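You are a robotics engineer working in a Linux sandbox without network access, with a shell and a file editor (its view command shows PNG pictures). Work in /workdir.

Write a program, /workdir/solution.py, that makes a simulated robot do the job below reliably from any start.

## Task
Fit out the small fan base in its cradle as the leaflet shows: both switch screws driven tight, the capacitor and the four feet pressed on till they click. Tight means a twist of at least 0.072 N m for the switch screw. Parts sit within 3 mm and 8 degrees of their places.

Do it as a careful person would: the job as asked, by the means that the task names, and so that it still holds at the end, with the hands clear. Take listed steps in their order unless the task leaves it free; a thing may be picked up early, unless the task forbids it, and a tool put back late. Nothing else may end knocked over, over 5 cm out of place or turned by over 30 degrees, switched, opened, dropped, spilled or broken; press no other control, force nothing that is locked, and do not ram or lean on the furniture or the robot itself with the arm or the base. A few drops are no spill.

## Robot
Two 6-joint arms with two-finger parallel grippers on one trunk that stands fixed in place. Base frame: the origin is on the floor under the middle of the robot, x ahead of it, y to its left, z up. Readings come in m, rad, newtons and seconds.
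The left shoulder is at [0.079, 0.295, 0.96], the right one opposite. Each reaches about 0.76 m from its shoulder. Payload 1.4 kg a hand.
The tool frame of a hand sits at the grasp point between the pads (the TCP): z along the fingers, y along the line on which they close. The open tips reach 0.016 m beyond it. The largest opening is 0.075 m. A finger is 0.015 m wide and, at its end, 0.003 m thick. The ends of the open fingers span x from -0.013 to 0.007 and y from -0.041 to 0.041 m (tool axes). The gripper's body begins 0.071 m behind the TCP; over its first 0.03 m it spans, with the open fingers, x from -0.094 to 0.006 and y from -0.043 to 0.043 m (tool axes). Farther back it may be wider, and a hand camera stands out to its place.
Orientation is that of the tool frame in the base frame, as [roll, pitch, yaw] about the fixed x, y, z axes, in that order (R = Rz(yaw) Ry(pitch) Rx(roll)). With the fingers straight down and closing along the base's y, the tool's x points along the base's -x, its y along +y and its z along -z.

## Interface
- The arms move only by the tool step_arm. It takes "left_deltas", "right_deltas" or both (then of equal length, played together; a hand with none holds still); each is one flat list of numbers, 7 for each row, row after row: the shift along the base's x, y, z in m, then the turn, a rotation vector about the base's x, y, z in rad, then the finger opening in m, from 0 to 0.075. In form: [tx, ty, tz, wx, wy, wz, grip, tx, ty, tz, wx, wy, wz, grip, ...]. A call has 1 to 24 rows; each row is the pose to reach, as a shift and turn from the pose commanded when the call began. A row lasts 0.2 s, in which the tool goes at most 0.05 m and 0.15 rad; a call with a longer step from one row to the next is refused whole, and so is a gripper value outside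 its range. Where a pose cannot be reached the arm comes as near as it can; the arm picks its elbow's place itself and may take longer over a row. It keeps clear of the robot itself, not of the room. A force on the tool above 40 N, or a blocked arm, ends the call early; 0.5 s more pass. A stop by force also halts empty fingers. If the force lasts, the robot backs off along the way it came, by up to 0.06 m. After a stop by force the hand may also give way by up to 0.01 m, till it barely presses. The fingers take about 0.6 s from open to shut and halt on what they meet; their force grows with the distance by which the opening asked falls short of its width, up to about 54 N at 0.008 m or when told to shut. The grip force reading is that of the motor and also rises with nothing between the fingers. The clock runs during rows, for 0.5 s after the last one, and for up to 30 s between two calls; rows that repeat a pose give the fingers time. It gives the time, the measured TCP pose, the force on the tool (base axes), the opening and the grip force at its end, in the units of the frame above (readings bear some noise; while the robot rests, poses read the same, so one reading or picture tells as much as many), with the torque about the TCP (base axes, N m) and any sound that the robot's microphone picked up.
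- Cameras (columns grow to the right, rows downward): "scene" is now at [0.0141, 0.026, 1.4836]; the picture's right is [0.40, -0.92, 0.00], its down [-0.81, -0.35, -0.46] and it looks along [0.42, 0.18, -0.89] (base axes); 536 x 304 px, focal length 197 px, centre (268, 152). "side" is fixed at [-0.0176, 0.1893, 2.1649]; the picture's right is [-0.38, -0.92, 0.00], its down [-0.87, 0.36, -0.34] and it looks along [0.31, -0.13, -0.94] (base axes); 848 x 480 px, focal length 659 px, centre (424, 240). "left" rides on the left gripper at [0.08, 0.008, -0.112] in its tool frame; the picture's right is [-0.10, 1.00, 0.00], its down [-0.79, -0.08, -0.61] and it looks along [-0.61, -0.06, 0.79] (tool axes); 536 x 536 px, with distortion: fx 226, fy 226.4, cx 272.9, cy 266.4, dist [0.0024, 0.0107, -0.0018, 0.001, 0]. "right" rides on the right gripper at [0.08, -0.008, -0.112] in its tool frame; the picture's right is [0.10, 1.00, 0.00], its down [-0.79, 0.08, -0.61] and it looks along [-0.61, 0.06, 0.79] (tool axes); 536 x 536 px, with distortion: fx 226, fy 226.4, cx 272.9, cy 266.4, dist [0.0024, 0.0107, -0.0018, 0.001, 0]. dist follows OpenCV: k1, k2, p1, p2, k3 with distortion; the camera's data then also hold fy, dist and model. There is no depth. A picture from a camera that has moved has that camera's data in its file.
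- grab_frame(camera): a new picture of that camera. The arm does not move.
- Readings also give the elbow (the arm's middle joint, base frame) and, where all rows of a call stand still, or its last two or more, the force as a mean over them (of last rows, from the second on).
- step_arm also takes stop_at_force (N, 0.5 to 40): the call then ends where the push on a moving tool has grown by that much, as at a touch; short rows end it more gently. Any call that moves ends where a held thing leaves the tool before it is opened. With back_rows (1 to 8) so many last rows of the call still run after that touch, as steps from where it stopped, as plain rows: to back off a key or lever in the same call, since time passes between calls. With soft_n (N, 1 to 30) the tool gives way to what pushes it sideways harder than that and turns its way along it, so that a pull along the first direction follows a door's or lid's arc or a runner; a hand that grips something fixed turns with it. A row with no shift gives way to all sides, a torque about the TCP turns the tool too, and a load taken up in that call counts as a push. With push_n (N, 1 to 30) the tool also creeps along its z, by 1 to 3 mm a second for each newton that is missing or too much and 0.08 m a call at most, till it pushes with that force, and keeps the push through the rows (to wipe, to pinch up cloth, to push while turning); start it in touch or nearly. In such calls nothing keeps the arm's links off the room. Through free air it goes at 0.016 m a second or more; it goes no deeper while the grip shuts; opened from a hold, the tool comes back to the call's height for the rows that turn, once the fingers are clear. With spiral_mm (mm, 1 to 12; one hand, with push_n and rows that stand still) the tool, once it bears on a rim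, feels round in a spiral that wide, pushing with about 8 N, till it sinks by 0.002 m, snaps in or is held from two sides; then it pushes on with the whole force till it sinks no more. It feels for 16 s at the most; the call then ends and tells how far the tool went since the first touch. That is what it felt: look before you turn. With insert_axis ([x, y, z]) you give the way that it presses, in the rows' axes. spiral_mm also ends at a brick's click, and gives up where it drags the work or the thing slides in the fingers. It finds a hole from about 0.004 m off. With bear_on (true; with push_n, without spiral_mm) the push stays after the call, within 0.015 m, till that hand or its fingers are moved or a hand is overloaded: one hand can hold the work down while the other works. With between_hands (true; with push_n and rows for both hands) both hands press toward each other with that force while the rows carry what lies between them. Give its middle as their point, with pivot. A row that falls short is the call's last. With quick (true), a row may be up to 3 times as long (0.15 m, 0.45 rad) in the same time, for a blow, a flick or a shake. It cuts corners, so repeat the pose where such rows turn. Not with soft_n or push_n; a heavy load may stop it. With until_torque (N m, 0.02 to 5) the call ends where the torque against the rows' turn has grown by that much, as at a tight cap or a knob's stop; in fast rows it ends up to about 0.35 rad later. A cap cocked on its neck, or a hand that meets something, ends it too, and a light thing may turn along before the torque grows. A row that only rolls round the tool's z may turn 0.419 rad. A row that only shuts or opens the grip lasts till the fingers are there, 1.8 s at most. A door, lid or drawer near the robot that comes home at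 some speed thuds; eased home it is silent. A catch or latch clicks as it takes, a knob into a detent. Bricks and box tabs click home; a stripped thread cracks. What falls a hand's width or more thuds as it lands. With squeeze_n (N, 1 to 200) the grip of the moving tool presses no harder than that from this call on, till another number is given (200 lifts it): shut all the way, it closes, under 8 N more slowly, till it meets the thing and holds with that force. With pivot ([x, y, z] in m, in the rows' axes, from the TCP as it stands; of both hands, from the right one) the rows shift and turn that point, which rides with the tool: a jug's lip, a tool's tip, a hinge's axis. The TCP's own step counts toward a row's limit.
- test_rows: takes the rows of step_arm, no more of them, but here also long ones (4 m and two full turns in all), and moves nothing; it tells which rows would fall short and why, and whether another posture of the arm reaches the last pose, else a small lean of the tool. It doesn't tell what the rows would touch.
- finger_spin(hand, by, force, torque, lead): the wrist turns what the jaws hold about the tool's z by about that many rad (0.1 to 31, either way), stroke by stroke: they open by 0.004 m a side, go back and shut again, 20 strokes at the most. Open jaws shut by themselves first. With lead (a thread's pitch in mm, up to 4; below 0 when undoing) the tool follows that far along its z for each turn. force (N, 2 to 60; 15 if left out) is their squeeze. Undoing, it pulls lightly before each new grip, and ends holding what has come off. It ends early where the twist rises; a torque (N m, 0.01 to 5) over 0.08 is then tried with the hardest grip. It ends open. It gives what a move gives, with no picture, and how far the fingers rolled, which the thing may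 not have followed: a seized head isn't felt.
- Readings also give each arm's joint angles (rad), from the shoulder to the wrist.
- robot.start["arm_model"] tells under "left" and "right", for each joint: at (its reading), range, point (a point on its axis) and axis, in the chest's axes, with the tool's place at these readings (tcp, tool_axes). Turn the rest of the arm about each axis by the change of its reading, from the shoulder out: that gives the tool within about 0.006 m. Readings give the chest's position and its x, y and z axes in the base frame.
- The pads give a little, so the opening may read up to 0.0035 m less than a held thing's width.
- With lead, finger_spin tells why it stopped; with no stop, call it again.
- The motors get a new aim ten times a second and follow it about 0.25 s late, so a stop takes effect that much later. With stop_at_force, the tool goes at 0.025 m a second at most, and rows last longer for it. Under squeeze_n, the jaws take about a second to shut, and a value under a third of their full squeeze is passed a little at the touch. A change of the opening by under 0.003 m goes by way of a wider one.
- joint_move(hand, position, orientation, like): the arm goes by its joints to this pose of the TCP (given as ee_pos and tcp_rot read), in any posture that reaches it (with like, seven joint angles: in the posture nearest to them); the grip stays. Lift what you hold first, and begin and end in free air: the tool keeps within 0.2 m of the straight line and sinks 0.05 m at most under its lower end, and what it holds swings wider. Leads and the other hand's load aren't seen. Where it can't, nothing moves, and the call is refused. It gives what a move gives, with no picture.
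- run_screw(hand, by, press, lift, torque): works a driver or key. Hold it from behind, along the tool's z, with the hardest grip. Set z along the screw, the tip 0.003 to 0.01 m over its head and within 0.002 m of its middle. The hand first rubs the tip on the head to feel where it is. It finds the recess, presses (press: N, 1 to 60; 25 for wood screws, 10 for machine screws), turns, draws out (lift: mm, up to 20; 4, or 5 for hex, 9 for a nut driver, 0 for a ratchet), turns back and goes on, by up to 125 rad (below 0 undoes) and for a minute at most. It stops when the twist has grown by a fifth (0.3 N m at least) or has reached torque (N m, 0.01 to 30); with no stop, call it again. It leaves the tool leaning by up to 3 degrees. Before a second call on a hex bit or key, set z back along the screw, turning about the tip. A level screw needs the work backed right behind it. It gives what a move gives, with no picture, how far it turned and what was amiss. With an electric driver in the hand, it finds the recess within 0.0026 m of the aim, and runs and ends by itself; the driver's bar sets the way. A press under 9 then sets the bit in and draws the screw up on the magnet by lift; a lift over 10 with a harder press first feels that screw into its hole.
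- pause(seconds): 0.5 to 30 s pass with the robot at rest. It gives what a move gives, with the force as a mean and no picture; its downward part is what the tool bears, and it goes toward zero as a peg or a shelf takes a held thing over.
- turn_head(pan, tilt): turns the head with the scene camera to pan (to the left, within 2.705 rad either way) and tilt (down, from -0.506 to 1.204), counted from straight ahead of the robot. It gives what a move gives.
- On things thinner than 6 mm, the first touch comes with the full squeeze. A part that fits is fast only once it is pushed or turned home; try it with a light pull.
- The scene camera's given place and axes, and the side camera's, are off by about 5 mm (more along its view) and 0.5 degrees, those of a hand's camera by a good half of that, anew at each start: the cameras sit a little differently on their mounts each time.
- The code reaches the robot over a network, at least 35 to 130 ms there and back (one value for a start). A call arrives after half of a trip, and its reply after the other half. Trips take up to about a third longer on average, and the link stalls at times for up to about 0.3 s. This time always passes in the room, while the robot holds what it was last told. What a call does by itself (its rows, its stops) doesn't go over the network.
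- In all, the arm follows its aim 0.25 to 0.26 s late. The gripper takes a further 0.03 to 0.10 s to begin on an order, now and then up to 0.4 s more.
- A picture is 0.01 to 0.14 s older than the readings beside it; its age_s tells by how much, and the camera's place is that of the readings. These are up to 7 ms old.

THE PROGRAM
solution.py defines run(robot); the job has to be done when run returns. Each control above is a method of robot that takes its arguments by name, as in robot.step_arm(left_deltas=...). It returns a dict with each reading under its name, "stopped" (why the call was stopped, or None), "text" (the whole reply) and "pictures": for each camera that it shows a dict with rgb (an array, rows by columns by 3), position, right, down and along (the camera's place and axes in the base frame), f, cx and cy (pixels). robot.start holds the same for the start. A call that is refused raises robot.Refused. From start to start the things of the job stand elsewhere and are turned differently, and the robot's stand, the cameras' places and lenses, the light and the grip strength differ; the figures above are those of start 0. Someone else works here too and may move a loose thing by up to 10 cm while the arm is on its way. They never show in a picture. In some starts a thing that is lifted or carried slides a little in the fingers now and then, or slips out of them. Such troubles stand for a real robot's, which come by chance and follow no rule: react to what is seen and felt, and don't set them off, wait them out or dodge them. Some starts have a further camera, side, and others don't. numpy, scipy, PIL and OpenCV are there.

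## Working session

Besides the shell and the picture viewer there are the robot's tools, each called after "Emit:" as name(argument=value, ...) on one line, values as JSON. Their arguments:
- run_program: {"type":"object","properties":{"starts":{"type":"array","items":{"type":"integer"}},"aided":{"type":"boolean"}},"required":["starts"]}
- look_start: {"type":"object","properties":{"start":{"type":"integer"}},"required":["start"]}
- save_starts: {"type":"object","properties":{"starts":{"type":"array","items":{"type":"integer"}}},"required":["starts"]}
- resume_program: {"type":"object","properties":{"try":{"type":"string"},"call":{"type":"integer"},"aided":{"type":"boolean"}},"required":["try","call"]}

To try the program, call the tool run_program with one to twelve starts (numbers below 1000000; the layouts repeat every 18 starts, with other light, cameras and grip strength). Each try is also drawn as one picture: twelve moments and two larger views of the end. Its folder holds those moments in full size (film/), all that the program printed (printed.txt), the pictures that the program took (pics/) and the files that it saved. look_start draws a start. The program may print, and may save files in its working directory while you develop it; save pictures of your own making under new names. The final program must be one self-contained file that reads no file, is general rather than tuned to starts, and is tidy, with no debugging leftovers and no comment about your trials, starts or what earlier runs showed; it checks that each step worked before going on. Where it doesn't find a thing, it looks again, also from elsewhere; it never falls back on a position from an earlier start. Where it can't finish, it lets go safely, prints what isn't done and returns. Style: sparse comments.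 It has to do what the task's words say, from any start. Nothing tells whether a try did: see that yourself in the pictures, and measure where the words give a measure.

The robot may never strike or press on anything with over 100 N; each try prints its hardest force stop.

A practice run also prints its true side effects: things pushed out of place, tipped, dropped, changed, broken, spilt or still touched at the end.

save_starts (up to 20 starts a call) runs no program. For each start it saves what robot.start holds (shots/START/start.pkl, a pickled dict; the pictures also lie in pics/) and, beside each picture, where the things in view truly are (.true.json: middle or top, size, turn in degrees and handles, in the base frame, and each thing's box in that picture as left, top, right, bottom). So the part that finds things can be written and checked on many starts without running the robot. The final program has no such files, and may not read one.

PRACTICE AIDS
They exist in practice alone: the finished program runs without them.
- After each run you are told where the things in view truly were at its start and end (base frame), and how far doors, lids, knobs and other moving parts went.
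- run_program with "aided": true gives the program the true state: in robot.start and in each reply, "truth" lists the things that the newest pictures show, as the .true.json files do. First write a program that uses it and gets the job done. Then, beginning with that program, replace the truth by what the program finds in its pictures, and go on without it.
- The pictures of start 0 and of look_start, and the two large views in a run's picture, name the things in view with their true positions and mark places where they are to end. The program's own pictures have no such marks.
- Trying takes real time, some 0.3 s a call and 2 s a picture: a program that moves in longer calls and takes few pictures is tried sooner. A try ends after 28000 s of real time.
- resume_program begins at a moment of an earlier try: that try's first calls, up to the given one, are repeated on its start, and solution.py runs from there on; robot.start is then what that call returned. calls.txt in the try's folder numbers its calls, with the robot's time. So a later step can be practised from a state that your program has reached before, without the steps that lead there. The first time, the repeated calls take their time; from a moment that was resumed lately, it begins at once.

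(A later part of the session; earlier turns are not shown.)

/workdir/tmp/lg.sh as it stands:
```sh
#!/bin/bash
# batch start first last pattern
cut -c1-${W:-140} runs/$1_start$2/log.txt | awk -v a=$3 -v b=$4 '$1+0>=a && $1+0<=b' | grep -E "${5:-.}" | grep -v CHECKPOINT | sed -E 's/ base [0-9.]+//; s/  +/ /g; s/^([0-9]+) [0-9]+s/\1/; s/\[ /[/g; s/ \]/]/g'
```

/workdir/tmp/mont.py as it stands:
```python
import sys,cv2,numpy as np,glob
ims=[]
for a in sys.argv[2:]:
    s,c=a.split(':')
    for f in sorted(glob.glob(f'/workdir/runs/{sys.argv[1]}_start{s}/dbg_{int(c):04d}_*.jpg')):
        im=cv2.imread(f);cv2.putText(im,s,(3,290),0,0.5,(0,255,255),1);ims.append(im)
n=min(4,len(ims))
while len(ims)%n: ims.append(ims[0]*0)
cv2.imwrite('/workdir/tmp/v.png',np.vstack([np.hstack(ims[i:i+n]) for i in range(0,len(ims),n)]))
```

```bash
cd /workdir; python tmp/mont.py 035 139:158 139:185 139:210 139:3534; W=170 tmp/lg.sh 035 139 3494 3534; sed -n 1,124p src/parts.py
```

```text
3494 stuck [26.4 13.6 0.1] xyz [3.2 -1.4 10.8] TRUE [8, 5, 12] tilt 3
3512 aim 5.5 n 8 q2 0.58 [7.2 0.3 24.1] aside [-0.1 1.1]
3524 aim 0.9 n 5 q2 0.64 [2.3 -1.6 16.4] aside [-0.6 -1.5]
3526 dip [12. -7.1 0.3] xyz [-0.2 -1.2 4.4] TRUE [5, 4, 6] tilt 3
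3528 shaken [9.7 0.8 -0.] xyz [0.2 -1.1 4.5] TRUE [5, 4, 6] tilt 3
3530 shaken [-1.6 4.9 -3.4] xyz [0.4 -0.9 3.8] TRUE [6, 5, 5] tilt 4
3530 IN red key attempt 8
3534 check red key share 0.90 n 99 [-0. 0. 0.3 -11.9 -11. -0.9] TRUE [6, 5, 0] tilt 0
3534 STEP 2
3534 move white key left cost 1.4 tilt 18 None 0.0 


# ---------------------------------------------------------------- the things of the job

TABLE = 0.74
FLOOR, BOSS, POST, RIM = 39.0, 53.35, 76.75, 80.0
POSTS = [(x, y) for x in (56, -56) for y in (81, -81)]


def base_shape():
    s = Shape(3.0, np.array([-0.8, 1, 1]))
    outer, inner = rect(150, 200, 24.6), rect(144.6, 194.6, 21.9)
    s.prism(outer, 36, RIM, edges='t', solid=False).prism(inner, FLOOR, RIM, edges='t', solid=False, inward=True)
    s.rows = [r for r in s.rows if r[0] < 0.06 or abs(r[1]) > 0.01]
    for k in range(len(outer)):
        s.prism(np.array([inner[k - 1], outer[k - 1], outer[k], inner[k]]), 36, RIM, edges='')
    s.step = 2.0
    for at in POSTS:
        s.prism(disc(14, at), FLOOR, POST, edges='t').mark(disc(6.3, at, 12), POST)
    for y in (-1, 1):
        s.prism(rect(14, 23.1, 3.3, (-34, y * 56.4)), FLOOR, BOSS, edges='t').mark(disc(4.85, (-34, y * 61), 12), BOSS)
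    for y in (-33, -11, 11, 33):
        s.mark(rect(20.35, 16.3, 0, (-34, y)), FLOOR)
    return s.mark(disc(23.35, (44, 0), 24), FLOOR).done()


def beyond_wall(pts):
    """How far outside the base's wall the points lie, seen from above."""
    corner = abs(pts[..., :2]) - (0.0504, 0.0754)
    return np.linalg.norm(corner.clip(0), axis=-1) + corner.max(-1).clip(None, 0) - 0.0233


def holes(s, d, y, z):
    return s.mark(disc(d, (0, y), 12), z).mark(disc(d, (0, -y), 12), z)


def key_shape():
    s = Shape(1.5).prism(rect(20.2, 16.2), 1.5, 12.5, edges='bs').prism(rect(23, 19), 12.5, 14.5)
    return s.prism(rect(13.7, 11.7), 14.5, 26).done()


def switch_shape():
    s = Shape(2).prism(rect(27.3, 91.5), 0.2, 15.6).prism(rect(18.2, 138, 3), 0, 3, edges='tB')
    return holes(holes(s, 5.85, 61, 3), 4.55, 50.5, 3).prism(rect(1.5, 72), 15.6, 22, edges='').done()


def weight_shape():
    return holes(Shape(2).prism(rect(34, 44, 4.2), 0, 18), 5.65, 12, 18).done()


def terminal_shape():
    s = holes(Shape(1.5).prism(rect(15.9, 32, 2.2), 0, 13.8), 4.65, 8, 13.8)
    for at in [(x, y) for x in (-4, 4) for y in (-13, 0, 13)]:
        s.mark(disc(3.55, at, 8), 14.8)
    return s.done()


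def grommet_shape():
    s = Shape(1.5).prism(rect(3.3, 13.8), 4, 14.6, edges='ts')
    for x in (-4.15, 4.15):
        s.prism(rect(5, 22, 0, (x, 0)), 0, 14.6)
    s.rows = [r for r in s.rows if abs(r[0]) > 0.00166 or abs(r[1]) > 0.00689]
    return s.done()


def capacitor_shape():
    s = holes(Shape(2).prism(rect(18, 64, 3.9), 0, 4), 4.6, 27, 4)
    can = disc(24, n=24)
    for side in (-1, 1):
        T = pose(rot(EX * side * math.pi / 2), (0, 0, 14.5))
        s.prism(can, 0, 20, T=T, edges='S').prism(can, 20, 21, disc(22, n=24), T=T, edges='tB')
        for y in (13.5, 16):
            first = len(s.rows)
            s.prism(disc(24.1, n=24), y - 1, y, T=T, edges='t', solid=False)
            for r in s.rows[first:]:
                r[6:9] = r[9:12]
    return s.done()


def turned(step, profile, n=24, smooth=(0, 0)):
    """A round thing from (height, diameter) pairs; between the smooth heights its rings do not show."""
    s, ring = Shape(step), disc(2, n=n)
    for (z0, d0), (z1, d1) in zip(profile, profile[1:]):
        if z1 > z0:
            s.prism(ring * d0 / 2, z0, z1, ring * d1 / 2, edges='S')
    line = np.array([(profile[0][0], 0), *profile, (profile[-1][0], 0)]) * (1, 0.5)
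    slopes = [unit(d) for d in np.diff(line, axis=0)]
    for (z, r), below, above in zip(line[1:], slopes, slopes[1:]):
        if below[1] * above[0] > below[0] * above[1] and not smooth[0] < z < smooth[1]:
            for a, b in zip(ring, np.roll(ring, -1, 0)):
                n1, n2 = (np.r_[unit(a + b) * d[0], -d[1]] for d in (above, below))
                s.edge(np.r_[a * r, z], np.r_[b * r, z], n1, n2, True)
    return s.done()


def plate_shape():
    s = Shape(4).prism(rect(143.2, 193.1, 21), 0, 3.2, edges='TB')
    s.step = 2
    for at in POSTS:
        s.mark(disc(7.5, at, 12), 3.2)
    return s.prism(rect(14, 48), 3.2, 12.4).done()


def cradle_shape():
    s = Shape().prism(rect(186, 238), 0, 8, edges='').prism(rect(140, 190, 20), 8, FLOOR, edges='')
    for k in (-1, 1):
        s.prism(rect(50, 10, 0, (0, k * 107.5)), 8, 54, edges='')
        for y in (-58, 58):
            s.prism(rect(10, 34, 0, (k * 82.5, y)), 8, 54, edges='')
    for x, y, apart, top in ((18, -47, 27, 48), (6, 8, 8, 49), (18, 55, 12, 52), (-34, 0, 50.5, 62)):
        for k in (-1, 1):
            s.prism(rect(4, 4, 0, (x, y + k * apart)), FLOOR, top, edges='')
    return s.done()


BASE, CRADLE, SWITCH = base_shape(), cradle_shape(), switch_shape()
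INSIDE = Shape().prism(rect(140, 190, 20), FLOOR, FLOOR + 20, edges='').done()
HOLES = Shape().prism(rect(21, 83, 0, (-34, 0)), FLOOR - 1, FLOOR, edges='').prism(disc(24, (44, 0)), FLOOR - 1, FLOOR, edges='').done()
DRIVER = turned(2, [(0, 1.2), (4, 5), (60, 5), (60, 13), (68, 18.5), (75, 19.5), (75, 23.4), (127.5, 23.4), (131.6, 15)], 16, (62, 140))
TOOL_BLOCK = Shape(2).prism(rect(60, 60), 0, 46).mark(disc(7, n=10), 46).done()
PARTS_BLOCK = Shape(4).prism(rect(80, 135), 0, 20).done()
FOOT = turned(1.5, [(0, 6), (11.5, 6), (11.5, 20), (21, 20), (24, 16.5)]).mark(disc(16.7, n=24), 24).done()
SCREW_PROFILE = [(0, 5), (12, 5), (12, 9), (14.3, 9), (16, 7)]
SCREW = turned(1, SCREW_PROFILE, 16)
```

```bash
cd /workdir; cat src/plan.py
```

```text
# ---------------------------------------------------------------- choosing grips

def grip_costs(bench, arm, thing, T, slack, grips=None, least=0.001):
    """For each grip of the thing at the pose T the least cost of having the hand there, and the tool's pose for it."""
    G, width = grips or thing.kind.grips[:2]
    tools = T @ thing.kind.turns[:, None] @ G
    cost = np.full(tools.shape[:2], np.inf)
    ok = (abs(tools[..., 2, 1]) < (0.7 if grips else 0.125)) & (tools[..., 2, 2] < 0.05)
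    room, elbow = np.zeros((2,) + ok.shape)
    q, room[ok] = arm.reach(tools[ok])
    elbow[ok] = q[:, 2]
    for w in np.unique(width):
        some = (room > 0.01) & (width == w)
        if some.any():
            hand, balls = tools[some], hand_balls(round((w + slack) / MM), arm.side)
            tips, behind = (bench.room(arm, hand, balls[(balls[:, 2] > -0.015) == near], but=thing, alone=True) for near in (True, False))
            clear = np.minimum(tips, behind)
            eye = hand[:, :3, :3] @ unit(arm.lens[:3, 3])
            awkward = (np.arccos(-hand[:, 2, 2].clip(-1, 1)) / 0.9) ** 2 + 30 * hand[:, 2, 1] ** 2 + 7 * np.maximum(0, 1.05 - elbow[some]) ** 2
            awkward += 60 * np.maximum(0, 0.7 - elbow[some]) ** 2
            cramped = 1.5 * np.maximum(0, 1 - room[some] / 0.2) ** 2 + 1.5 * np.maximum(0, 1 - clear / 0.004) ** 2 + 4 * (clear < 0.001)
            cramped += 3 * (least > 0) * np.maximum(0, 1 - behind / 0.012) ** 2
            blind = 1 - eye[:, 2] + 15 * np.maximum(0, eye[:, 2] - thing.kind.steepest)
            cost[some] = np.where(clear < least, np.inf, awkward + cramped + blind)
    for who, R in thing.misses if grips is None and least > 0 else []:
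        cost += 4 * (who == arm.name) * np.exp((np.sum(tools[..., :3, :3] * (T[:3, :3] @ R), (-1, -2)).max(0) - 3) / 0.2)
    best = cost.argmin(0)
    return cost.min(0), tools[best, np.arange(len(G))]


def seat_costs(bench, arm, thing, seat, grips=None, least=-0.001):
    """As grip_costs for the part in its seat; where that is hard on the hand, it may let go a little above it or aslant."""
    options = []
    for drop, lean in seat.ways:
        cost, tools = grip_costs(bench, arm, thing, shifted(bench.base @ seat.T @ pose(rot(-EY * lean)), EZ * drop), 0.005, grips, least)
        options.append((cost + drop * 120 + lean * 15, tools, np.full(len(cost), drop)))
    cost, tools, drops = (np.array(column) for column in zip(*options))
    best = cost.argmin(0), np.arange(cost.shape[1])
    return cost[best], tools[best], drops[best]


def spare_places(bench, thing, rests):
    """For each way to lie, free places within easy reach of the left arm, of the right arm and of both, as (rest, pose)."""
    step, size = 0.005, (70, 142)
    local = np.indices((*size, 1)).reshape(3, -1).T * step + (bench.front - 0.01, -0.39, 0)
    grid = apply(bench.base, local)
    outlines = [ConvexHull(apply(T, shape.hull)[:, :2]).equations for shape, T in bench.solids() if T is not thing.T]
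    edge = (local[:, 0] - bench.front + 0.012) / 2
    free = np.min([edge, bench.clutter.bare(grid) + 0.005] + [(grid[:, :2] @ e[:, :2].T + e[:, 2]).max(1) for e in outlines], 0)
    away = [np.linalg.norm(grid[:, :2] - arm.root[:2], axis=1) for arm in bench.arms]
    for index, rest in rests:
        for yaw in thing.kind.yaws(rest, math.pi / 6):
            cells = np.round(apply(flat(0, 0, 0, yaw) @ rest, thing.shape.skin)[:, :2] / step).astype(int)
            covered = np.zeros(2 * abs(cells).max(0) + 1, bool)
            covered[tuple((cells + abs(cells).max(0)).T)] = True
            spare = ndimage.minimum_filter(free.reshape(size), footprint=covered, mode='constant').ravel()
            cramped = 5 * np.maximum(0, 0.035 - spare) + 10 * (spare < 0.008)
            for k in {(score + cramped).argmin() for score in (abs(away[0] - 0.38), abs(away[1] - 0.38), np.maximum(*away))}:
                if spare[k] > 0.008:
                    yield index, bench.base @ flat(*local[k], yaw) @ rest


class Move:
    """One arm takes the thing by a grip and brings the tool to a pose; the thing lies in the rest, or is in its seat if that is None."""

    def __init__(self, cost, arm, G, width, take, put=None, rest=None, drop=0.0):
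        self.cost, self.arm, self.G, self.width, self.take, self.put, self.rest, self.drop = cost, arm, G, width, take, put, rest, drop
        self.slack, self.room, self.rough = 0.009, 0.001, False


def next_move(bench, thing, there):
    """The first move of the cheapest way to a goal, given as by seat_costs for each arm; it may lead over up to three spare places."""
    G, width, own = thing.kind.grips
    here = [grip_costs(bench, arm, thing, thing.T, 0.009) for arm in bench.arms]
    start, goal = np.array([h[0] for h in here]) + own, np.array([t[0] for t in there])
    a, g = np.unravel_index((start + goal).argmin(), start.shape)
    best = Move((start + goal)[a, g], bench.arms[a], G[g], width[g], here[a][1][g], there[a][1][g], None, there[a][2][g])
    if best.cost > 6 and np.isfinite(start).any():
        stops = []
        for index, T in spare_places(bench, thing, list(enumerate(thing.kind.rests))[:None if thing.rest else 1]):
            both = [grip_costs(bench, arm, thing, T, 0.009) for arm in bench.arms]
            stops.append((np.array([b[0] for b in both]), [b[1] for b in both], index))
        costs = np.array([s[0].ravel() for s in stops]).reshape(len(stops), start.size)
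        fare = np.tile(own, 2) + 1.5
        onward = (costs + goal.ravel() + fare).min(1)
        links = np.array([(costs + row + fare).min(1) for row in costs]).reshape(len(stops), len(stops))
        for _ in range(2 if stops else 0):
            onward = np.minimum(onward, (links + onward).min(1))
        total = costs + start.ravel() + onward[:, None]
        if stops and total.min() < best.cost:
            k, a, g = np.unravel_index(total.argmin(), (len(stops),) + start.shape)
            best = Move(total.min(), bench.arms[a], G[g], width[g], here[a][1][g], stops[k][1][a][g], stops[k][2])
    return best if np.isfinite(best.cost) else None


def surface(shape, step):
    pts = []
    for face in (f for faces in shape.faces for f in faces):
        n = int(np.linalg.norm(face - face[0], axis=1).max() / step) + 2
        u, v = np.indices((n, n)).reshape(2, -1, 1) / (n - 1)
        pts += [face[0] + u * (a - face[0] + v * (b - a)) for a, b in zip(face[1:], face[2:])]
    pts = np.vstack(pts)
    return pts[np.unique(np.round(pts / step), axis=0, return_index=True)[1]]


def pinch(bench, arm, thing):
    """The best way to nip a thing that no proper grip can get at, found by sampling round the best so far."""
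    size, rng = thing.shape.ball[3], bench.rng
    pts = apply(thing.T, surface(thing.shape, size / 10))
    top = np.r_[thing.at[:2], pts[:, 2].max() - 0.003]
    heading = math.atan2(*(top - arm.root)[1::-1])

    def poses(x):
        tools = np.tile(np.eye(4), (len(x), 1, 1))
        tools[:, :3, :3] = Rotation.from_euler('ZYX', x[:, :3] + (heading, 0, 0)).as_matrix() @ DOWN
        tools[:, :3, 3] = top + x[:, 3:] * size - tools[:, :3, 2] * 0.012
        return tools

    def rate(x):
        tools = poses(x)
        q, spare = arm.reach(tools)
        merit, width, clear = np.minimum(0, spare - 0.02) * 100 - 50, np.zeros(len(x)), np.zeros(len(x))
        for k in np.nonzero(spare > 0)[0]:
            p = apply(inv(tools[k]), pts) / MM
            inside = pad_overlap(p[:, ::2])
            if (inside > 0).sum() > 3:
                ends, near = np.sort(p[inside > 0, 1])[[0, 1, 2, -3, -2, -1]], p[inside > -3, 1]
                tools[k], width[k] = tools[k] @ pose(None, EY * (near.max() + near.min()) / 2 * MM), np.ptp(near) * MM
                bite = min(inside[s * (p[:, 1] - ends.mean()) > 0.36 * np.ptp(p[inside > -6, 1])].max(initial=-3) for s in (1, -1))
                axes = abs(tools[k][:3, 1] @ thing.T[:3, :3])
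                askew = math.acos(min(1, max(math.hypot(*axes[:2]), axes[2]) if thing.kind.round else axes.max()))
                merit[k] = min(bite, 4) - 3 * max(0, 2.5 - bite) - (askew / 0.4) ** 2 - 20 * max(0, askew - 0.55) - 25 * max(0, 0.72 - q[k, 2])
                merit[k] -= 30 * (width[k] > 0.06)
        gaps = np.ceil(width / 0.002) * 2 + 4
        for gap in np.unique(gaps[width > 0]):
            some = (gaps == gap) & (width > 0)
            clear[some] = bench.room(arm, tools[some], hand_balls(int(gap), arm.side), but=thing, alone=True) / MM
        merit += np.minimum(clear, 2) + 0.3 * np.minimum(clear, 6) + np.minimum(0, arm.reach(tools)[1] - 0.02) * 100
        for who, R in thing.misses:
            merit -= 2 * (who == arm.name) * np.exp((np.sum(tools[:, :3, :3] * (thing.T[:3, :3] @ R), (1, 2)) - 3) / 0.1)
        return merit, tools, width, clear * MM

    x = rng.uniform(-1, 1, (40000, 6)) * (3.1, 1.2, 0.7, 0.4, 0.4, 0.1)
    x = x[arm.reach(poses(x))[1] > 0][:400]
    if not len(x):
        return None
    merit = rate(x)[0]
    for spread in np.geomspace(0.25, 0.02, 12):
        keep = np.argsort(-merit)[:max(5, int(spread * 160))]
        new = x[rng.choice(keep, 300)] + rng.normal(0, spread, (300, 6)) * (1, 0.6, 1, 1, 1, 0.6)
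        x, merit = np.vstack([x[keep], new]), np.r_[merit[keep], rate(new)[0]]
    merit, tool, width, clear = (r[0] for r in rate(x[[merit.argmax()]]))
    move = Move(10 - merit, arm, inv(thing.T) @ tool, width, tool)
    move.slack, move.room, move.rough = 0.006, min(clear, 0.001) - 0.001, True
    return move if merit > -6 and clear > -0.0005 else None


def any_move(bench, thing):
    """A move that only gets the thing into a hand, to be laid down somewhere handier."""
    G, width, own = thing.kind.grips
    moves = []
    for arm in bench.arms:
        cost, tools = grip_costs(bench, arm, thing, thing.T, 0.009)
        g = (cost + own).argmin()
        moves.append(Move(cost[g] + own[g], arm, G[g], width[g], tools[g]))
    if min(move.cost for move in moves) > 9:
        moves += [move for move in (pinch(bench, arm, thing) for arm in bench.arms) if move]
    best = min(moves, key=lambda move: move.cost)
    if not np.isfinite(best.cost):
        raise Trouble('the %s is out of reach' % thing.name)
    return best


def choose(bench, seat):
    """Which loose part goes to the seat, and its first move; parts of a kind are shared out among their seats."""
    for arm in bench.arms:
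        arm.fix = np.eye(4)
    seats = [seat] + [s for s in SEATS if s.name == seat.name and s is not seat and not s.done]
    loose = [t for t in bench.things if t.name == seat.name and not t.fitted]
    order = (0,)
    if len(loose) > 1:
        here = [[grip_costs(bench, arm, t, t.T, 0.009)[0] for arm in bench.arms] for t in loose]
        there = [[seat_costs(bench, arm, loose[0], s)[0] for arm in bench.arms] for s in seats]
        costs = np.array([[min(15, (np.array(h) + t + loose[0].kind.grips[2]).min()) for t in there] for h in here])
        costs[:, 0] -= [50 * (math.dist(t.at, apply(bench.base @ seat.T, t.kind.middle)) < 0.02) for t in loose]
        order = min(itertools.permutations(range(len(loose)), len(seats)), key=lambda p: sum(costs[i][k] for k, i in enumerate(p)) + 0.01 * costs[p[0]][0])
    thing = loose[order[0]]
    there = [seat_costs(bench, arm, thing, seat) for arm in bench.arms]
    move = next_move(bench, thing, there)
    if move is None or len(thing.misses) > 1 and move.cost > 12:
        if not any(np.isfinite(costs).any() for costs, _, _ in there):
            raise Trouble('no hand can get at the seat of the ' + seat.name)
        move = any_move(bench, thing)
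    return thing, move


class Seat:
    """A part's place in the base. depth: how far it goes down after it first meets something. drop: how high it may be let go.
    near: the height under which it is surely in."""

    def __init__(self, name, x, y, z, depth, near, drop=0.0, clicks=False, fine=0.75, push=1.0, leans=()):
        self.name, self.T, self.thing, self.done, self.fast = name, flat(x * MM, y * MM, z * MM), None, False, False
        self.depth, self.near, self.clicks, self.fine, self.push = depth * MM, near * MM, clicks, fine, push
        self.ways = [(d * MM, 0) for d in np.linspace(0, drop, 4 if drop else 1)] + [(lean * 0.01, lean) for lean in leans]


SEATS = ([Seat(colour + ' key', -34, y, FLOOR - 12.5, 12.5, 2.5, 4) for colour, y in (('red', 33), ('white', 11), ('yellow', -11), ('blue', -33))]
         + [Seat('switch', -34, 0, BOSS, 8.6, 2, leans=(0.05, 0.1))]
         + [Seat('screw', -34, y, BOSS - 4.3, 7.3, 2, fine=0.6, push=0.6) for y in (61, -61)]
         + [Seat('capacitor', 18, -47, FLOOR, 9, 5, clicks=True), Seat('terminal', 6, 8, FLOOR, 10, 2.5, 3), Seat('weight', 18, 55, FLOOR, 13, 2.5, 3),
            Seat('grommet', 73.65, 0, 62.4, 17.6, 2.5, 10), Seat('plate', 0, 0, POST, 3.2, 1.2)]
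         + [Seat('foot', x, y, RIM - 11.5, 11.5, 5.5, clicks=True, fine=0.6) for x, y in POSTS])
```

View /workdir/tmp/v.png

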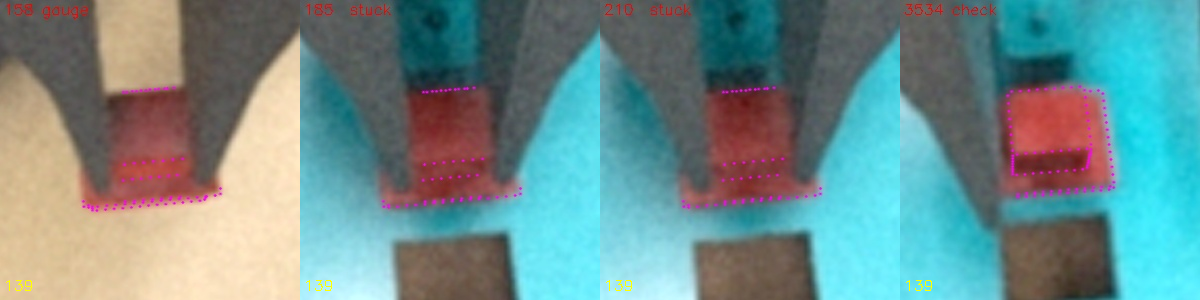

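```bash
cd /workdir; F='awk '"'"'{ if ($2=="stuck") {n++; last=$0} else { if (n) print "  (" n " stuck) " last; n=0; print } }'"'"; echo "$F" > tmp/sq.sh; chmod +x tmp/sq.sh; grep -n -E "PATCH|STEP" runs/035_start154/log.txt | cut -c1-140 | tr '\n' ';'; echo; W=170 tmp/lg.sh 035 154 1500 5000 "move|take f|IN |set down|EXC|STEP|stuck|GIVEN|check|confirm|DROPPED|held|search|push home|pushed" | tmp/sq.sh | awk 'f||/STEP 15/{f=1;print}' | head -90
```

```text
10:54 128s PATCH foot [ -61. -130.   12.] 137.0 180 had [(array([-125.7, -271. ,   11.2]), 0), (array([-197. , -177.8,   12.1]), 0), (array(;11:54 128s STEP 1;21:84 176s STEP 2;34:116 209s STEP 3;50:173 284s STEP 4;62:209 326s STEP 5;81:270 424s STEP 6;92:313 461s STEP 7;104:369 513s STEP 8;116:425 565s STEP 9;118:425 565s STEP 10;380:1719 2063s STEP 11;390:1752 2102s STEP 12;401:1785 2135s STEP 13;421:1889 2253s STEP 14;438:1964 2329s STEP 15;440:1964 2329s STEP 16;451:2005 2373s STEP 17;469:2066 2431s STEP 18;683:2983 3855s STEP 19;696:3028 3915s STEP 20;711:3028 3915s STEP 21;
1964 STEP 15
1964 STEP 16
1964 move plate left cost 3.1 tilt 36 None 0.0 
1967 confirm plate share 0.84 presence 1.00 [-0.8 -0. -1.8]
2001 IN plate attempt 0
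2005 check plate share 0.77 n 249 [-1. -0. 0.6 1.6 2.2 -2.] TRUE [-11, 7, 0] tilt 0
2005 STEP 17
2005 move foot left cost 3.9 tilt 48 None 0.0 
2007 confirm foot share 0.99 presence 0.99 [2.4 -2.7 -0.8]
2015 take foot left q2 0.96 slack 24 room 12 off 0.8 n 2 [0.8 0.1 -0.8 7.6 4. -1.6] gap 18.4 of 20.0 share 0.97
  (1 stuck) 2052 stuck [-0.6 -13.8 10.4] xyz [0.7 -0.8 11.] TRUE [-13, 7, 11] tilt 1
2063 IN foot attempt 1
2066 STEP 18
2066 move foot left cost 16.8 tilt 55 2 0.0 
2068 confirm foot share 0.87 presence 0.96 [1. 0.9 -0.3]
2094 take foot left q2 1.19 slack 9 room 4 off 5.2 n 11 [5.7 2.4 -2.1 -7.6 7.5 26.1] gap 29.2 of 20.0 share 0.71
2096 move foot right cost 17.6 tilt 54 2 0.0 
2100 confirm foot share 0.40 presence 0.52 [-1.4 -1.5 -2.7]
2100 search [] missing ['foot']
2102 search [('foot', 0, 1.4)] missing []
2104 search [('foot', 3, 1.8)] missing []
2104 move foot right cost 0.7 tilt 18 None 0.0 
2108 confirm foot share 0.71 presence 0.99 [-0.7 -1.8 0.]
2133 take foot right q2 1.15 slack 9 room 4 off 1.0 n 10 [-0.1 -0.2 1.1 -5.9 -2.4 -0.2] gap 18.4 of 20.0 share 0.61
2145 set down [-2.9 -4.6 -1.6] [0.46 -0.21 0.75] [([0.457, -0.204, 0.752], -13.0, 180)]
2145 move foot right cost 0.2 tilt 12 None 0.0 
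2147 confirm foot share 0.89 presence 0.96 [0.63 0.77 -0.52]
2159 take foot right q2 1.62 slack 24 room 9 off 0.8 n 4 [0.8 0.5 0.2 -3.4 5.7 -4.9] gap 18.4 of 20.0 share 0.70
2171 set down [-7.1 1.3 -5.] [0.46 -0.2 0.75] []
2171 move foot right cost 0.2 tilt 12 None 0.0 
2174 confirm foot share 0.80 presence 0.95 [0.6 2.6 -0.3]
2180 take foot right q2 1.76 slack 24 room 9 off 0.3 n 1 [0.2 -0.1 0.3 4.4 -6.1 2.6] gap 18.4 of 20.0 share 0.55
2190 set down [-4.5 -1.1 -1.] [0.46 -0.21 0.75] [([0.455, -0.202, 0.752], 151.0, 180)]
2190 move foot right cost 0.2 tilt 12 None 0.0 
2192 confirm foot share 0.76 presence 0.96 [-2.1 -1.6 -0.3]
2202 take foot right q2 1.49 slack 24 room 9 off 0.8 n 3 [-0. 0.4 0.8 0.4 -2.4 -1.7] gap 18.4 of 20.0 share 0.59
2212 set down [-3. -2.9 -1.9] [0.46 -0.21 0.75] [([0.456, -0.204, 0.752], -180.0, 180)]
2212 move foot right cost 0.2 tilt 12 None 0.0 
2214 confirm foot share 0.78 presence 0.97 [-0.3 -0.6 -1.2]
2226 take foot right q2 1.77 slack 24 room 9 off 0.8 n 4 [0.6 -0.6 -0.3 0.5 -7.1 -8.] gap 18.4 of 20.0 share 0.62
2240 set down [-5.6 -1.7 -7.7] [0.46 -0.21 0.75] [([0.454, -0.2, 0.752], 13.0, 180)]
2240 move foot right cost 0.2 tilt 12 None 0.0 
2243 confirm foot share 0.85 presence 0.98 [0.5 2.7 -0.2]
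2251 take foot right q2 1.47 slack 24 room 9 off 0.5 n 2 [0.4 -0.3 0.1 -9.6 -13.8 0.9] gap 18.4 of 20.0 share 0.49
2263 set down [-3.8 -1.8 -3.1] [0.46 -0.21 0.75] []
2263 move foot right cost 0.2 tilt 12 None 0.0 
2266 confirm foot share 0.85 presence 0.97 [-0.23 0.85 -0.37]
2272 take foot right q2 1.77 slack 24 room 9 off 0.6 n 1 [0.1 -0.1 -0.5 11.2 -7.1 -0.8] gap 18.4 of 20.0 share 0.57
2282 set down [-3.8 -2. -1.9] [0.46 -0.21 0.75] []
2282 move foot right cost 0.2 tilt 12 None 0.0 
2284 confirm foot share 1.00 presence 0.97 [-2.7 -1.4 -1.1]
2294 take foot right q2 1.11 slack 24 room 9 off 0.8 n 3 [0.6 0.8 0.3 -4.3 -8.2 -3.2] gap 18.4 of 20.0 share 0.80
2304 set down [-3.6 1.5 -3.5] [0.46 -0.2 0.75] []
2304 EXC the foot does not go in
2304 move foot right cost 0.2 tilt 12 None 0.0 
2307 confirm foot share 0.87 presence 0.95 [0.9 -0. -2.]
2313 take foot right q2 1.73 slack 24 room 9 off 1.0 n 1 [-0.3 -1. 0.2 0.9 -16.4 -0.4] gap 18.7 of 20.0 share 0.73
2325 set down [-4.9 -1.9 -4.] [0.46 -0.21 0.75] [([0.455, -0.205, 0.752], -63.0, 180)]
2325 move foot right cost 0.2 tilt 12 None 0.0 
2327 confirm foot share 0.84 presence 0.96 [0.7 -1.5 -1.2]
2335 take foot right q2 1.78 slack 24 room 9 off 0.7 n 2 [0.3 0.7 0.1 3. -14.1 -3.6] gap 18.4 of 20.0 share 0.38
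2346 set down [-3.1 -2.6 -4.4] [0.46 -0.21 0.75] [([0.457, -0.205, 0.752], -64.0, 180)]
2346 move foot right cost 0.2 tilt 12 None 0.0 
2348 confirm foot share 0.84 presence 0.97 [0.87 -0.94 -0.52]
2362 take foot right q2 1.76 slack 24 room 9 off 0.9 n 5 [0.4 0.9 -0.2 -3.1 -1.3 1.8] gap 18.4 of 20.0 share 0.70
2373 set down [-4.5 -4.4 -6.3] [0.46 -0.21 0.75] [([0.455, -0.207, 0.752], -64.0, 180)]
2373 move foot right cost 0.2 tilt 12 None 0.0 
2375 confirm foot share 0.85 presence 0.96 [-2.1 -3.1 -0.8]
2381 take foot right q2 1.11 slack 24 room 9 off 0.8 n 1 [0.1 0.7 0.5 7.6 1.8 -5.4] gap 18.4 of 20.0 share 0.68
2392 set down [-4.3 -1.6 -3.6] [0.46 -0.21 0.75] [([0.456, -0.202, 0.752], 160.0, 180)]
2392 move foot right cost 0.2 tilt 12 None 0.0 
2394 confirm foot share 0.82 presence 0.97 [-0.3 1. -1.4]
2402 take foot right q2 1.75 slack 24 room 9 off 0.3 n 2 [-0.3 0.2 -0.1 -2. 4. -5.4] gap 18.4 of 20.0 share 0.33
2412 set down [-4.8 -0.8 -1.8] [0.46 -0.21 0.75] []
2412 move foot right cost 0.2 tilt 12 None 0.0 
2414 confirm foot share 0.77 presence 0.97 [0.1 0.8 -1.6]
2422 take foot right q2 1.61 slack 24 room 9 off 0.4 n 2 [-0.5 -0.1 0. 0.3 -0.7 4.8] gap 18.4 of 20.0 share 0.61
2435 set down [-3.7 -0.8 -2.3] [0.46 -0.21 0.75] []
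2435 move foot right cost 0.2 tilt 12 None 0.0 
2438 confirm foot share 0.80 presence 0.95 [1.2 0.6 -0.9]
2454 take foot right q2 1.60 slack 24 room 9 off 1.0 n 6 [-0.1 -0.2 -1. -4.2 -7.1 1.9] gap 18.4 of 20.0 share 0.72
2467 set down [-7.7 0.4 -7.6] [0.46 -0.21 0.75] [([0.453, -0.199, 0.752], 55.0, 180)]
2467 move foot right cost 0.2 tilt 12 None 0.0 
2469 confirm foot share 0.73 presence 0.97 [0. 0.7 -1.5]
2477 take foot right q2 1.61 slack 24 room 9 off 0.4 n 2 [-0.4 -0.1 -0. 5.1 -1.5 -2.2] gap 18.4 of 20.0 share 0.65
2488 set down [-2.9 2. -3.3] [0.46 -0.2 0.75] [([0.458, -0.198, 0.752], 85.0, 180)]
2488 move foot right cost 0.2 tilt 12 None 0.0 
2491 confirm foot share 0.93 presence 0.96 [2. 1. -0.7]
2499 take foot right q2 1.60 slack 24 room 9 off 0.7 n 2 [-0. -0.7 -0.3 10.5 -2.7 1.] gap 18.4 of 20.0 share 0.62
2509 set down [-4.3 1.3 -1.8] [0.46 -0.2 0.75] [([0.455, -0.202, 0.752], 100.0, 180)]
```

```bash
cd /workdir; cat tmp/pv.py; ls runs/035_start139/pics | head -60 | tr '\n' ' '; sed -n 262,268p src/find.py
```

```text
exec(open('/workdir/tmp/st.py').read())
import json
def views(run,W,first=0,last=10**9,live=False):
    """(call number, view, truth) for every hand picture of a run"""
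    L=log(run);files=sorted(glob.glob(f'/workdir/runs/{run}/pics/*.png'),key=lambda f:int(f.split('/')[-1].split('_')[0]))
    G=[(i,c) for i,c in enumerate(L['calls']) if c[0]=='grab_frame'];files=files[len(files)-len(G):]
    n0=len(open(glob.glob(f'/workdir/runs/{run}/calls.txt')[0]).read().strip().split('\n'))-len(L['calls'])
    class Cam:
        def grab_frame(s,camera): return {'pictures':{camera:s.d}}
    W.robot=Cam()
    for f,(i,c) in zip(files,G):
        cam=c[1]['camera']
        if cam not in HANDS or not first<=n0+i+1<=last: continue
        r=next((L['calls'][k][2] for k in range(i,-1,-1) if cam+'_joint angles' in L['calls'][k][2]),L['start'])
        W.robot.d=dict(c[2]['pictures'][cam],rgb=cv2.imread(f)[...,::-1].copy())
        for a in W.arms: a.note(r);a.play=np.zeros(6);a.fix=a.fix if live else np.eye(4)
        yield n0+i+1,W.look(W.arms[HANDS.index(cam)]),c[2].get('truth')
class Quiet:
    n=0;t=0;truth=None;log=sys.stdout
SPY=Quiet()
000_left.json 000_left.png 000_right.json 000_right.png 000_scene.json 000_scene.png 000_side.json 000_side.png 007_scene.json 007_scene.png 009_left.json 009_left.png 012_left.json 012_left.png 016_left.json 016_left.png 019_left.json 019_left.png 021_left.json 021_left.png 024_left.json 024_left.png 028_left.json 028_left.png 030_left.json 030_left.png 033_left.json 033_left.png 040_right.json 040_right.png 044_right.json 044_right.png 047_right.json 047_right.png 049_right.json 049_right.png 052_right.json 052_right.png 054_right.json 054_right.png 057_right.json 057_right.png 062_right.json 062_right.png 066_left.json 066_left.png 072_right.json 072_right.png 074_right.json 074_right.png 076_right.json 076_right.png 081_left.json 081_left.png 085_right.json 085_right.png 090_left.json 090_left.png 093_left.json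 093_left.png 
def outline_sightings(bench, view, name, around, again=True):
    """Slide the part's outline over the picture round a place, which also finds it where it touches something else."""
    kind, around, size = KINDS[name], np.r_[around[:2], TABLE + 0.01], 161
    if kind.shape.ball[3] > 0.08 or 'block' in name or not view.inside(view.project(around))[0]:
        return []
    hidden = screened(bench, view)
```

```bash
cd /workdir; cat src/world.py
```

```text
# ---------------------------------------------------------------- the bench

TRUNK = Shape().prism(rect(300, 400, 0, (-20, 0)), 0, 1600, edges='').prism(rect(350, 600), 0, 878, edges='')
for _y in (-300, 300):
    TRUNK.prism(disc(130, (60, _y), 8), 800, 1010, edges='')
TRUNK.done()
LEAFLET = Shape().prism(rect(300, 520, 0, (310, 0)), 0, 260, rect(120, 520, 0, (400, 0)), edges='').done()
PATIENCE = 5000


class Thing:
    """T: its pose while it lies somewhere. held: its pose in the tool frame while a hand has it."""

    def __init__(self, name, T, rest):
        self.name, self.kind, self.shape = name, KINDS[name], KINDS[name].shape
        self.T, self.held, self.rest, self.fitted, self.misses, self.doubted, self.near = T, None, rest, False, [], False, None

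    @property
    def at(self):
        return apply(self.T, self.kind.middle)

    @property
    def skin(self):
        return apply(self.T, self.shape.skin[::2])


class Bench:
    """What is known to stand where, and the ways round it."""

    def __init__(self, robot):
        self.robot = robot
        self.arms = [Arm(robot, name) for name in HANDS]
        self.arms[0].partner, self.arms[1].partner = self.arms[::-1]
        self.rig, self.things, self.ceiling, self.clutter = None, [], TABLE + 0.16, None
        self.rng, self.learning, self.sighted = np.random.default_rng(0), True, []

    @property
    def base(self):
        return self.rig.base

    def mind_time(self):
        if max(arm.reply['t'] for arm in self.arms) > PATIENCE:
            raise TimeoutError('the job takes too long')

    def solids(self):
        fixed = [(shape, self.base) for shape in (BASE, CRADLE, LEAFLET)] if self.rig else []
        return fixed + [(t.shape, t.T) for t in self.things if t.T is not None]

    def room(self, arm, tools, balls=None, but=None, alone=False):
        """For each of the tool's poses the least distance of the hand from everything else."""
        tools, balls = np.reshape(tools, (-1, 4, 4)), arm.balls() if balls is None else balls
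        if len(tools) > 120:
            return np.concatenate([self.room(arm, tools[k:k + 120], balls, but, alone) for k in range(0, len(tools), 120)])
        pts, r = balls[:, :3] @ tools[:, :3, :3].transpose(0, 2, 1) + tools[:, None, :3, 3], balls[:, 3]
        if arm is not None:
            pts, r = np.concatenate([pts, arm.wrist_motor(tools)[:, None]], 1), np.r_[r, 0.038]
        d = pts[..., 2] - self.ceiling
        if arm is not None and self.rig:
            # the wall is thinner than the gaps between the balls, so what lies across it has to pass over it
            back = inv(self.base)
            tips = beyond_wall(apply(back, tools[:, :3] @ (0, 0, 0.012, 1)))[:, None]
            across = (beyond_wall(pts @ back[:3, :3].T + back[:3, 3]) * tips < 0) & (abs(tips) > 0.008)
            d[across] = np.minimum(d[across], pts[across, 2] - TABLE - RIM * MM)
        pts, r, d = pts.reshape(-1, 3), np.tile(r, len(tools)), d.ravel()
        solids = [(shape, T) for shape, T in self.solids() if but is None or T is not but.T] + self.sighted + [(TRUNK, np.eye(4))]
        if not alone:
            solids += arm.partner.solids()
        low, high = pts.min(0), pts.max(0)
        for shape, T in solids:
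            middle, within = apply(T, shape.ball[:3]), shape.ball[3] + 0.04
            if np.linalg.norm(middle - middle.clip(low, high)) < within + 0.05:
                near = np.nonzero(np.einsum('ij,ij->i', pts - middle, pts - middle) < (within + r) ** 2)[0]
                if len(near):
                    d[near] = np.minimum(d[near], shape.depth(apply(inv(T), pts[near])))
        if self.clutter is not None:
            near = pts[:, 2] - r < TABLE + 0.09
            d[near] = np.minimum(d[near], self.clutter.distance(pts[near]))
        return (d - r).reshape(len(tools), -1).min(1)

    def free(self, arm, a, b, margin):
        """Whether the joints' straight way keeps the margin; near its ends it may be as tight as they are."""
        way = np.linalg.norm((arm.tool(a) - arm.tool(b))[:3, 3]) + 0.1 * abs(b - a).max()
        slope = 0.3 * way * (abs(b - a)[[0, 4, 5]].max() > 0.02)

        def room(s):
            return self.room(arm, [arm.tool(a + k * (b - a)) for k in s])

        s = np.linspace(0, 1, int(abs(b - a).max() / 0.06) + 3)
        coarse = room(s)

        def needed(s):
            return np.minimum(margin, np.minimum(coarse[0] + np.where(coarse[0] < 0, 0.3 * way, slope) * s, coarse[-1] + slope * (1 - s)) - 0.002)

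        if (coarse < needed(s)).any():
            return False
        tight = s[:-1][np.minimum(coarse[:-1], coarse[1:]) < 0.03]
        between_ = (tight[:, None] + s[1] * np.array([0.25, 0.5, 0.75])).ravel()
        return not len(tight) or (room(between_) >= needed(between_) - 0.003).all()

    def raised(self, arm, q, rise):
        T = arm.tool(q)
        inward = unit(np.r_[arm.root[:2] - T[:2, 3], 0])
        for pull in (0, 0.15, 0.3, 0.6):
            up, room = arm.solve(shifted(T, (EZ + inward * pull) * rise))
            if room > 0:
                return up
        return q

    def way_clear(self, arm, q):
        """The posture and small steps on from it, each to where there is the most room."""
        path = [q]
        while len(path) < 10 and self.room(arm, arm.tool(path[-1]))[0] < 0.028:
            ends = path[-1] + self.rng.normal(0, 1, (80, 6)) * (0.012, 0.02, 0.04, 0.04, 0.04, 0.04)
            ends = ends.clip(np.maximum(arm.chain.lo + FRICTION, LOWEST), arm.chain.hi - FRICTION)
            tools = np.array([arm.tool(p) for end in ends for p in ((path[-1] + end) / 2, end)])
            path.append(ends[(self.room(arm, tools) + 0.1 * tools[:, 2, 3]).reshape(-1, 2).sum(1).argmax()])
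        return path

    def route(self, arm, start, goal, margin=0.025):
        rises = sorted(((a, b) for a in (0, 0.04, 0.08, 0.14) for b in (0, 0.04, 0.08, 0.14)), key=sum)
        for hub in (False, True):
            for a, b in rises:
                way = [self.raised(arm, start, a)] * (a > 0) + [self.raised(arm, goal, b)] * (b > 0) + [goal]
                if hub:
                    middle = (start + goal) / 2
                    way.insert(int(a > 0), np.r_[middle[0], 0.25, 1.3, 1.3, middle[4:]])
                if all(self.free(arm, p, q, margin) for p, q in zip([start] + way, way)):
                    return way
        return None

    def travel(self, arm, goal, grip=None, may_clear=True):
        arm.grip = arm.grip if grip is None else min(grip, OPEN)
        if self.room(arm, arm.tool(goal), alone=True)[0] < 0.001:
            say('goal blocked')
            return False
        for _ in range(2):
            way = self.route(arm, arm.q, goal)
            if way is None and may_clear:
                self.park(arm.partner)
                way = self.route(arm, arm.q, goal)
            if way is None:
                say('winding')
                out, into = self.way_clear(arm, arm.q), self.way_clear(arm, goal)
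                way = next(filter(None, (self.route(arm, out[-1], into[-1], margin) for margin in (0.025, 0.012, 0.004))), None)
                way = way and out[1:] + way + into[-2::-1]
            if way is None:
                return False
            arrived = arm.follow(way)
            arm.fix = np.eye(4)
            if arrived:
                return True
            say('not arrived', (arm.q - goal) * 1e3)
            arm.adrift = True
            if may_clear:
                self.park(arm.partner)
        return False

    def go(self, arm, goal, grip=None):
        if not self.travel(arm, goal, grip):
            raise Trouble('the %s arm does not get where it is sent' % arm.name)

    def park(self, arm):
        away = np.array([0.95 * arm.side * arm.chain.A[0, 2], -0.1, 1.55, 1.2, math.pi / 2, 0])
        if abs(arm.q - away).max() > 0.1:
            self.travel(arm, away, may_clear=False)

    # looking

    def outlooks(self, arm, target, distance, spin=None, tilt=None, show=None, slant=None):
        """Postures from which the arm's camera faces the target, the best first.
        show: points that should not be hidden. slant: the line of sight's angle from upright."""
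        n, u = 2500, self.rng.uniform
        heading = math.atan2(*(target - arm.root)[1::-1]) + u(-0.5, 0.5, n) * (spin is None)
        turn = u(-2.2, 2.2, n) if spin is None else spin + u(-0.3, 0.3, n)
        lean = u(-0.3, 1.0, n) if tilt is None else tilt + u(-0.15, 0.15, n)
        R = Rotation.from_euler('ZYZ', np.c_[heading, -lean, turn]).as_matrix() @ DOWN
        aside, far = u(-0.4, 0.4, n), distance / u(0.4, 1, n)
        ray = np.einsum('nij,nj->ni', R, np.c_[u(-0.42, -0.12, n), aside, np.ones(n)])
        ray /= np.linalg.norm(ray, axis=1)[:, None]
        eyes, tools = target - ray * far[:, None], np.tile(np.eye(4), (n, 1, 1))
        tools[:, :3, :3], tools[:, :3, 3] = R, eyes - R @ arm.lens[:3, 3]
        q, room = arm.reach(tools)
        ok = np.nonzero((room > 0.05) & (ray[:, 2] < -0.3))[0]
        cost = far / distance / -ray[:, 2] if slant is None else far / distance + 6 * (np.arccos(-ray[:, 2]) - slant) ** 2
        cost += aside ** 2 + 0.08 * abs(q - arm.q).max(1)
        ok = ok[np.argsort(cost[ok])][:400]
        if len(ok):
            ok = ok[self.room(arm, tools[ok]) > 0.03][:100]
        if show is not None:
            walls = [(shape, inv(T)) for shape, T in self.solids() + self.sighted if shape.depth(apply(inv(T), [target]))[0] > 0]
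            hid = {}
            for k in ok[:40]:
                load = [(arm.load.shape, inv(tools[k] @ arm.load.held))] if arm.load else []
                hid[k] = np.any([shape.blocks(apply(back, show), apply(back, eyes[k])) for shape, back in walls + load], 0).mean()
            ok = sorted(hid, key=lambda k: cost[k] + 5 * hid[k])
        return [arm.solve(tools[k])[0] for k in ok[:12]]

    def face(self, arm, target, distance, **how):
        for q in self.outlooks(arm, np.asarray(target), distance, **how):
            if self.route(arm, self.way_clear(arm, arm.q)[-1], q) is not None and self.travel(arm, q):
                return True
        return False

    def look_at(self, arm, target, distance, **how):
        return self.look(arm, target) if self.face(arm, target, distance, **how) else None

    def dress(self, view):
        """Work out where the camera was, by the joints and by the base in the picture, and what may hide things from it."""
        arm = view.arm
        stand, true = arm.links(view.q, view.play)
        tool = stand @ arm.chain.fk(true)
        view.fix = view.earlier
        if view.seen is not None:
            A = adjoint(pose(None, -tool[:3, 3]) @ self.base)
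            stiff = A.T @ np.diag(1 / np.square([0.003] * 3 + [0.008] * 3)) @ A
            now, before = (untwist(inv(self.base) @ T) for T in (tool @ arm.mount() @ view.seen, inv(view.earlier) @ self.base))
            x = np.linalg.solve(view.info / 4 + 3 * stiff, view.info / 4 @ now + 2 * stiff @ before)
            view.fix = self.base @ inv(self.base @ twist(x))
        view.tool = view.fix @ tool
        view.T = view.tool @ arm.mount()
        view.hiders = [(hand_shape(round(view.gap / MM)), view.tool, 0.0012), (hand_shape(round(view.beside[1] / MM)), view.beside[0], 0.003)]
        view.hiders += [(t.shape, t.T, -0.0003 if t.name == 'plate' else 0.0008) for t in self.things if t.T is not None]
        view.load = view.tool @ arm.load.held if arm.load else None
        if arm.load:
            view.hiders.append((arm.load.shape, view.load, 0.0012))

    def look(self, arm, target=None):
        view = View(self.robot.grab_frame(camera=arm.name)['pictures'][arm.name])
        view.arm, view.q, view.play, view.gap, view.earlier = arm, arm.q, arm.play, arm.gap, arm.fix
        view.beside, view.seen, view.share, view.target = (arm.partner.tool(), arm.partner.gap), None, 0.0, target
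        self.dress(view)
        # seen edge on, the near rim and the far rim are too easily mixed up
        rays = view.T[:3, 3] - apply(self.base, BASE.P[view.visible(BASE, self.base)])
        if np.sum(rays[:, 2] > 0.17 * np.linalg.norm(rays, axis=1)) > (150 if self.learning else 60):
            known = sum(s[0] is arm for s in self.rig.sightings) > 3
            fit = fit_edges(BASE, self.base, [view], [0.006] * 3 + [0.02] * 3, (5, 4, 3, 2, 1.5, 1.5)) if known else None
            if fit is None or fit.share < 0.6:
                search = (42, (-0.1, -0.05, 0, 0.05, 0.1)) if self.learning else (15,)
                guess = view.T @ inv(swing_to_match(BASE, self.base, view, *search)) @ self.base
                other = fit_edges(BASE, guess, [view], [0.02] * 3 + [0.1] * 3, (10, 8, 6, 5, 4, 3, 2, 2, 1.5, 1.5)) if self.learning else \
                    fit_edges(BASE, guess, [view], [0.006] * 3 + [0.02] * 3, (6, 5, 4, 3, 2, 1.5, 1.5), self.base)
                fit = other if fit is None or other.share > fit.share + 0.1 else fit
            view.share = fit.share
            if fit.share > 0.5:
                view.seen, view.info = inv(view.T) @ fit.T, fit.info
                if self.learning:
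                    self.rig.add(view, fit)
                self.dress(view)
        arm.fix = view.fix
        view.hiders += [(BASE, self.base, 0), (CRADLE, self.base, 0)]
        return view

    def find_base(self):
        pan, tilt = self.robot.start['head pan, tilt']
        for turn in (0, 0.4, -0.4, 0.8, -0.8):
            self.robot.turn_head(pan=pan + turn, tilt=tilt)
            view = View(self.robot.grab_frame(camera='scene')['pictures']['scene'])
            hsv = cv2.cvtColor(view.rgb, cv2.COLOR_RGB2HSV)
            teal = (abs(hsv[..., 0] - 92.0) < 9) & (hsv[..., 1] > 90) & (hsv[..., 2] > 30)
            outlines = cv2.findContours(teal.astype(np.uint8), cv2.RETR_EXTERNAL, cv2.CHAIN_APPROX_NONE)[0]
            for outline in sorted(outlines, key=cv2.contourArea, reverse=True)[:3]:
                middle, size, angle = cv2.minAreaRect(view.on_level(outline[:, 0], TABLE + 0.075)[:, :2].astype(np.float32))
                if 0.13 < min(size) < 0.2 and 0.18 < max(size) < 0.25:
                    yaw = math.radians(angle + 90 * (size[0] > size[1]))
                    yaw += math.pi * (np.dot(middle, (math.cos(yaw), math.sin(yaw))) < 0)
                    self.rig = Rig(self.arms, flat(*middle, TABLE, yaw))
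                    return
        raise Trouble('the fan base is not in sight')
```

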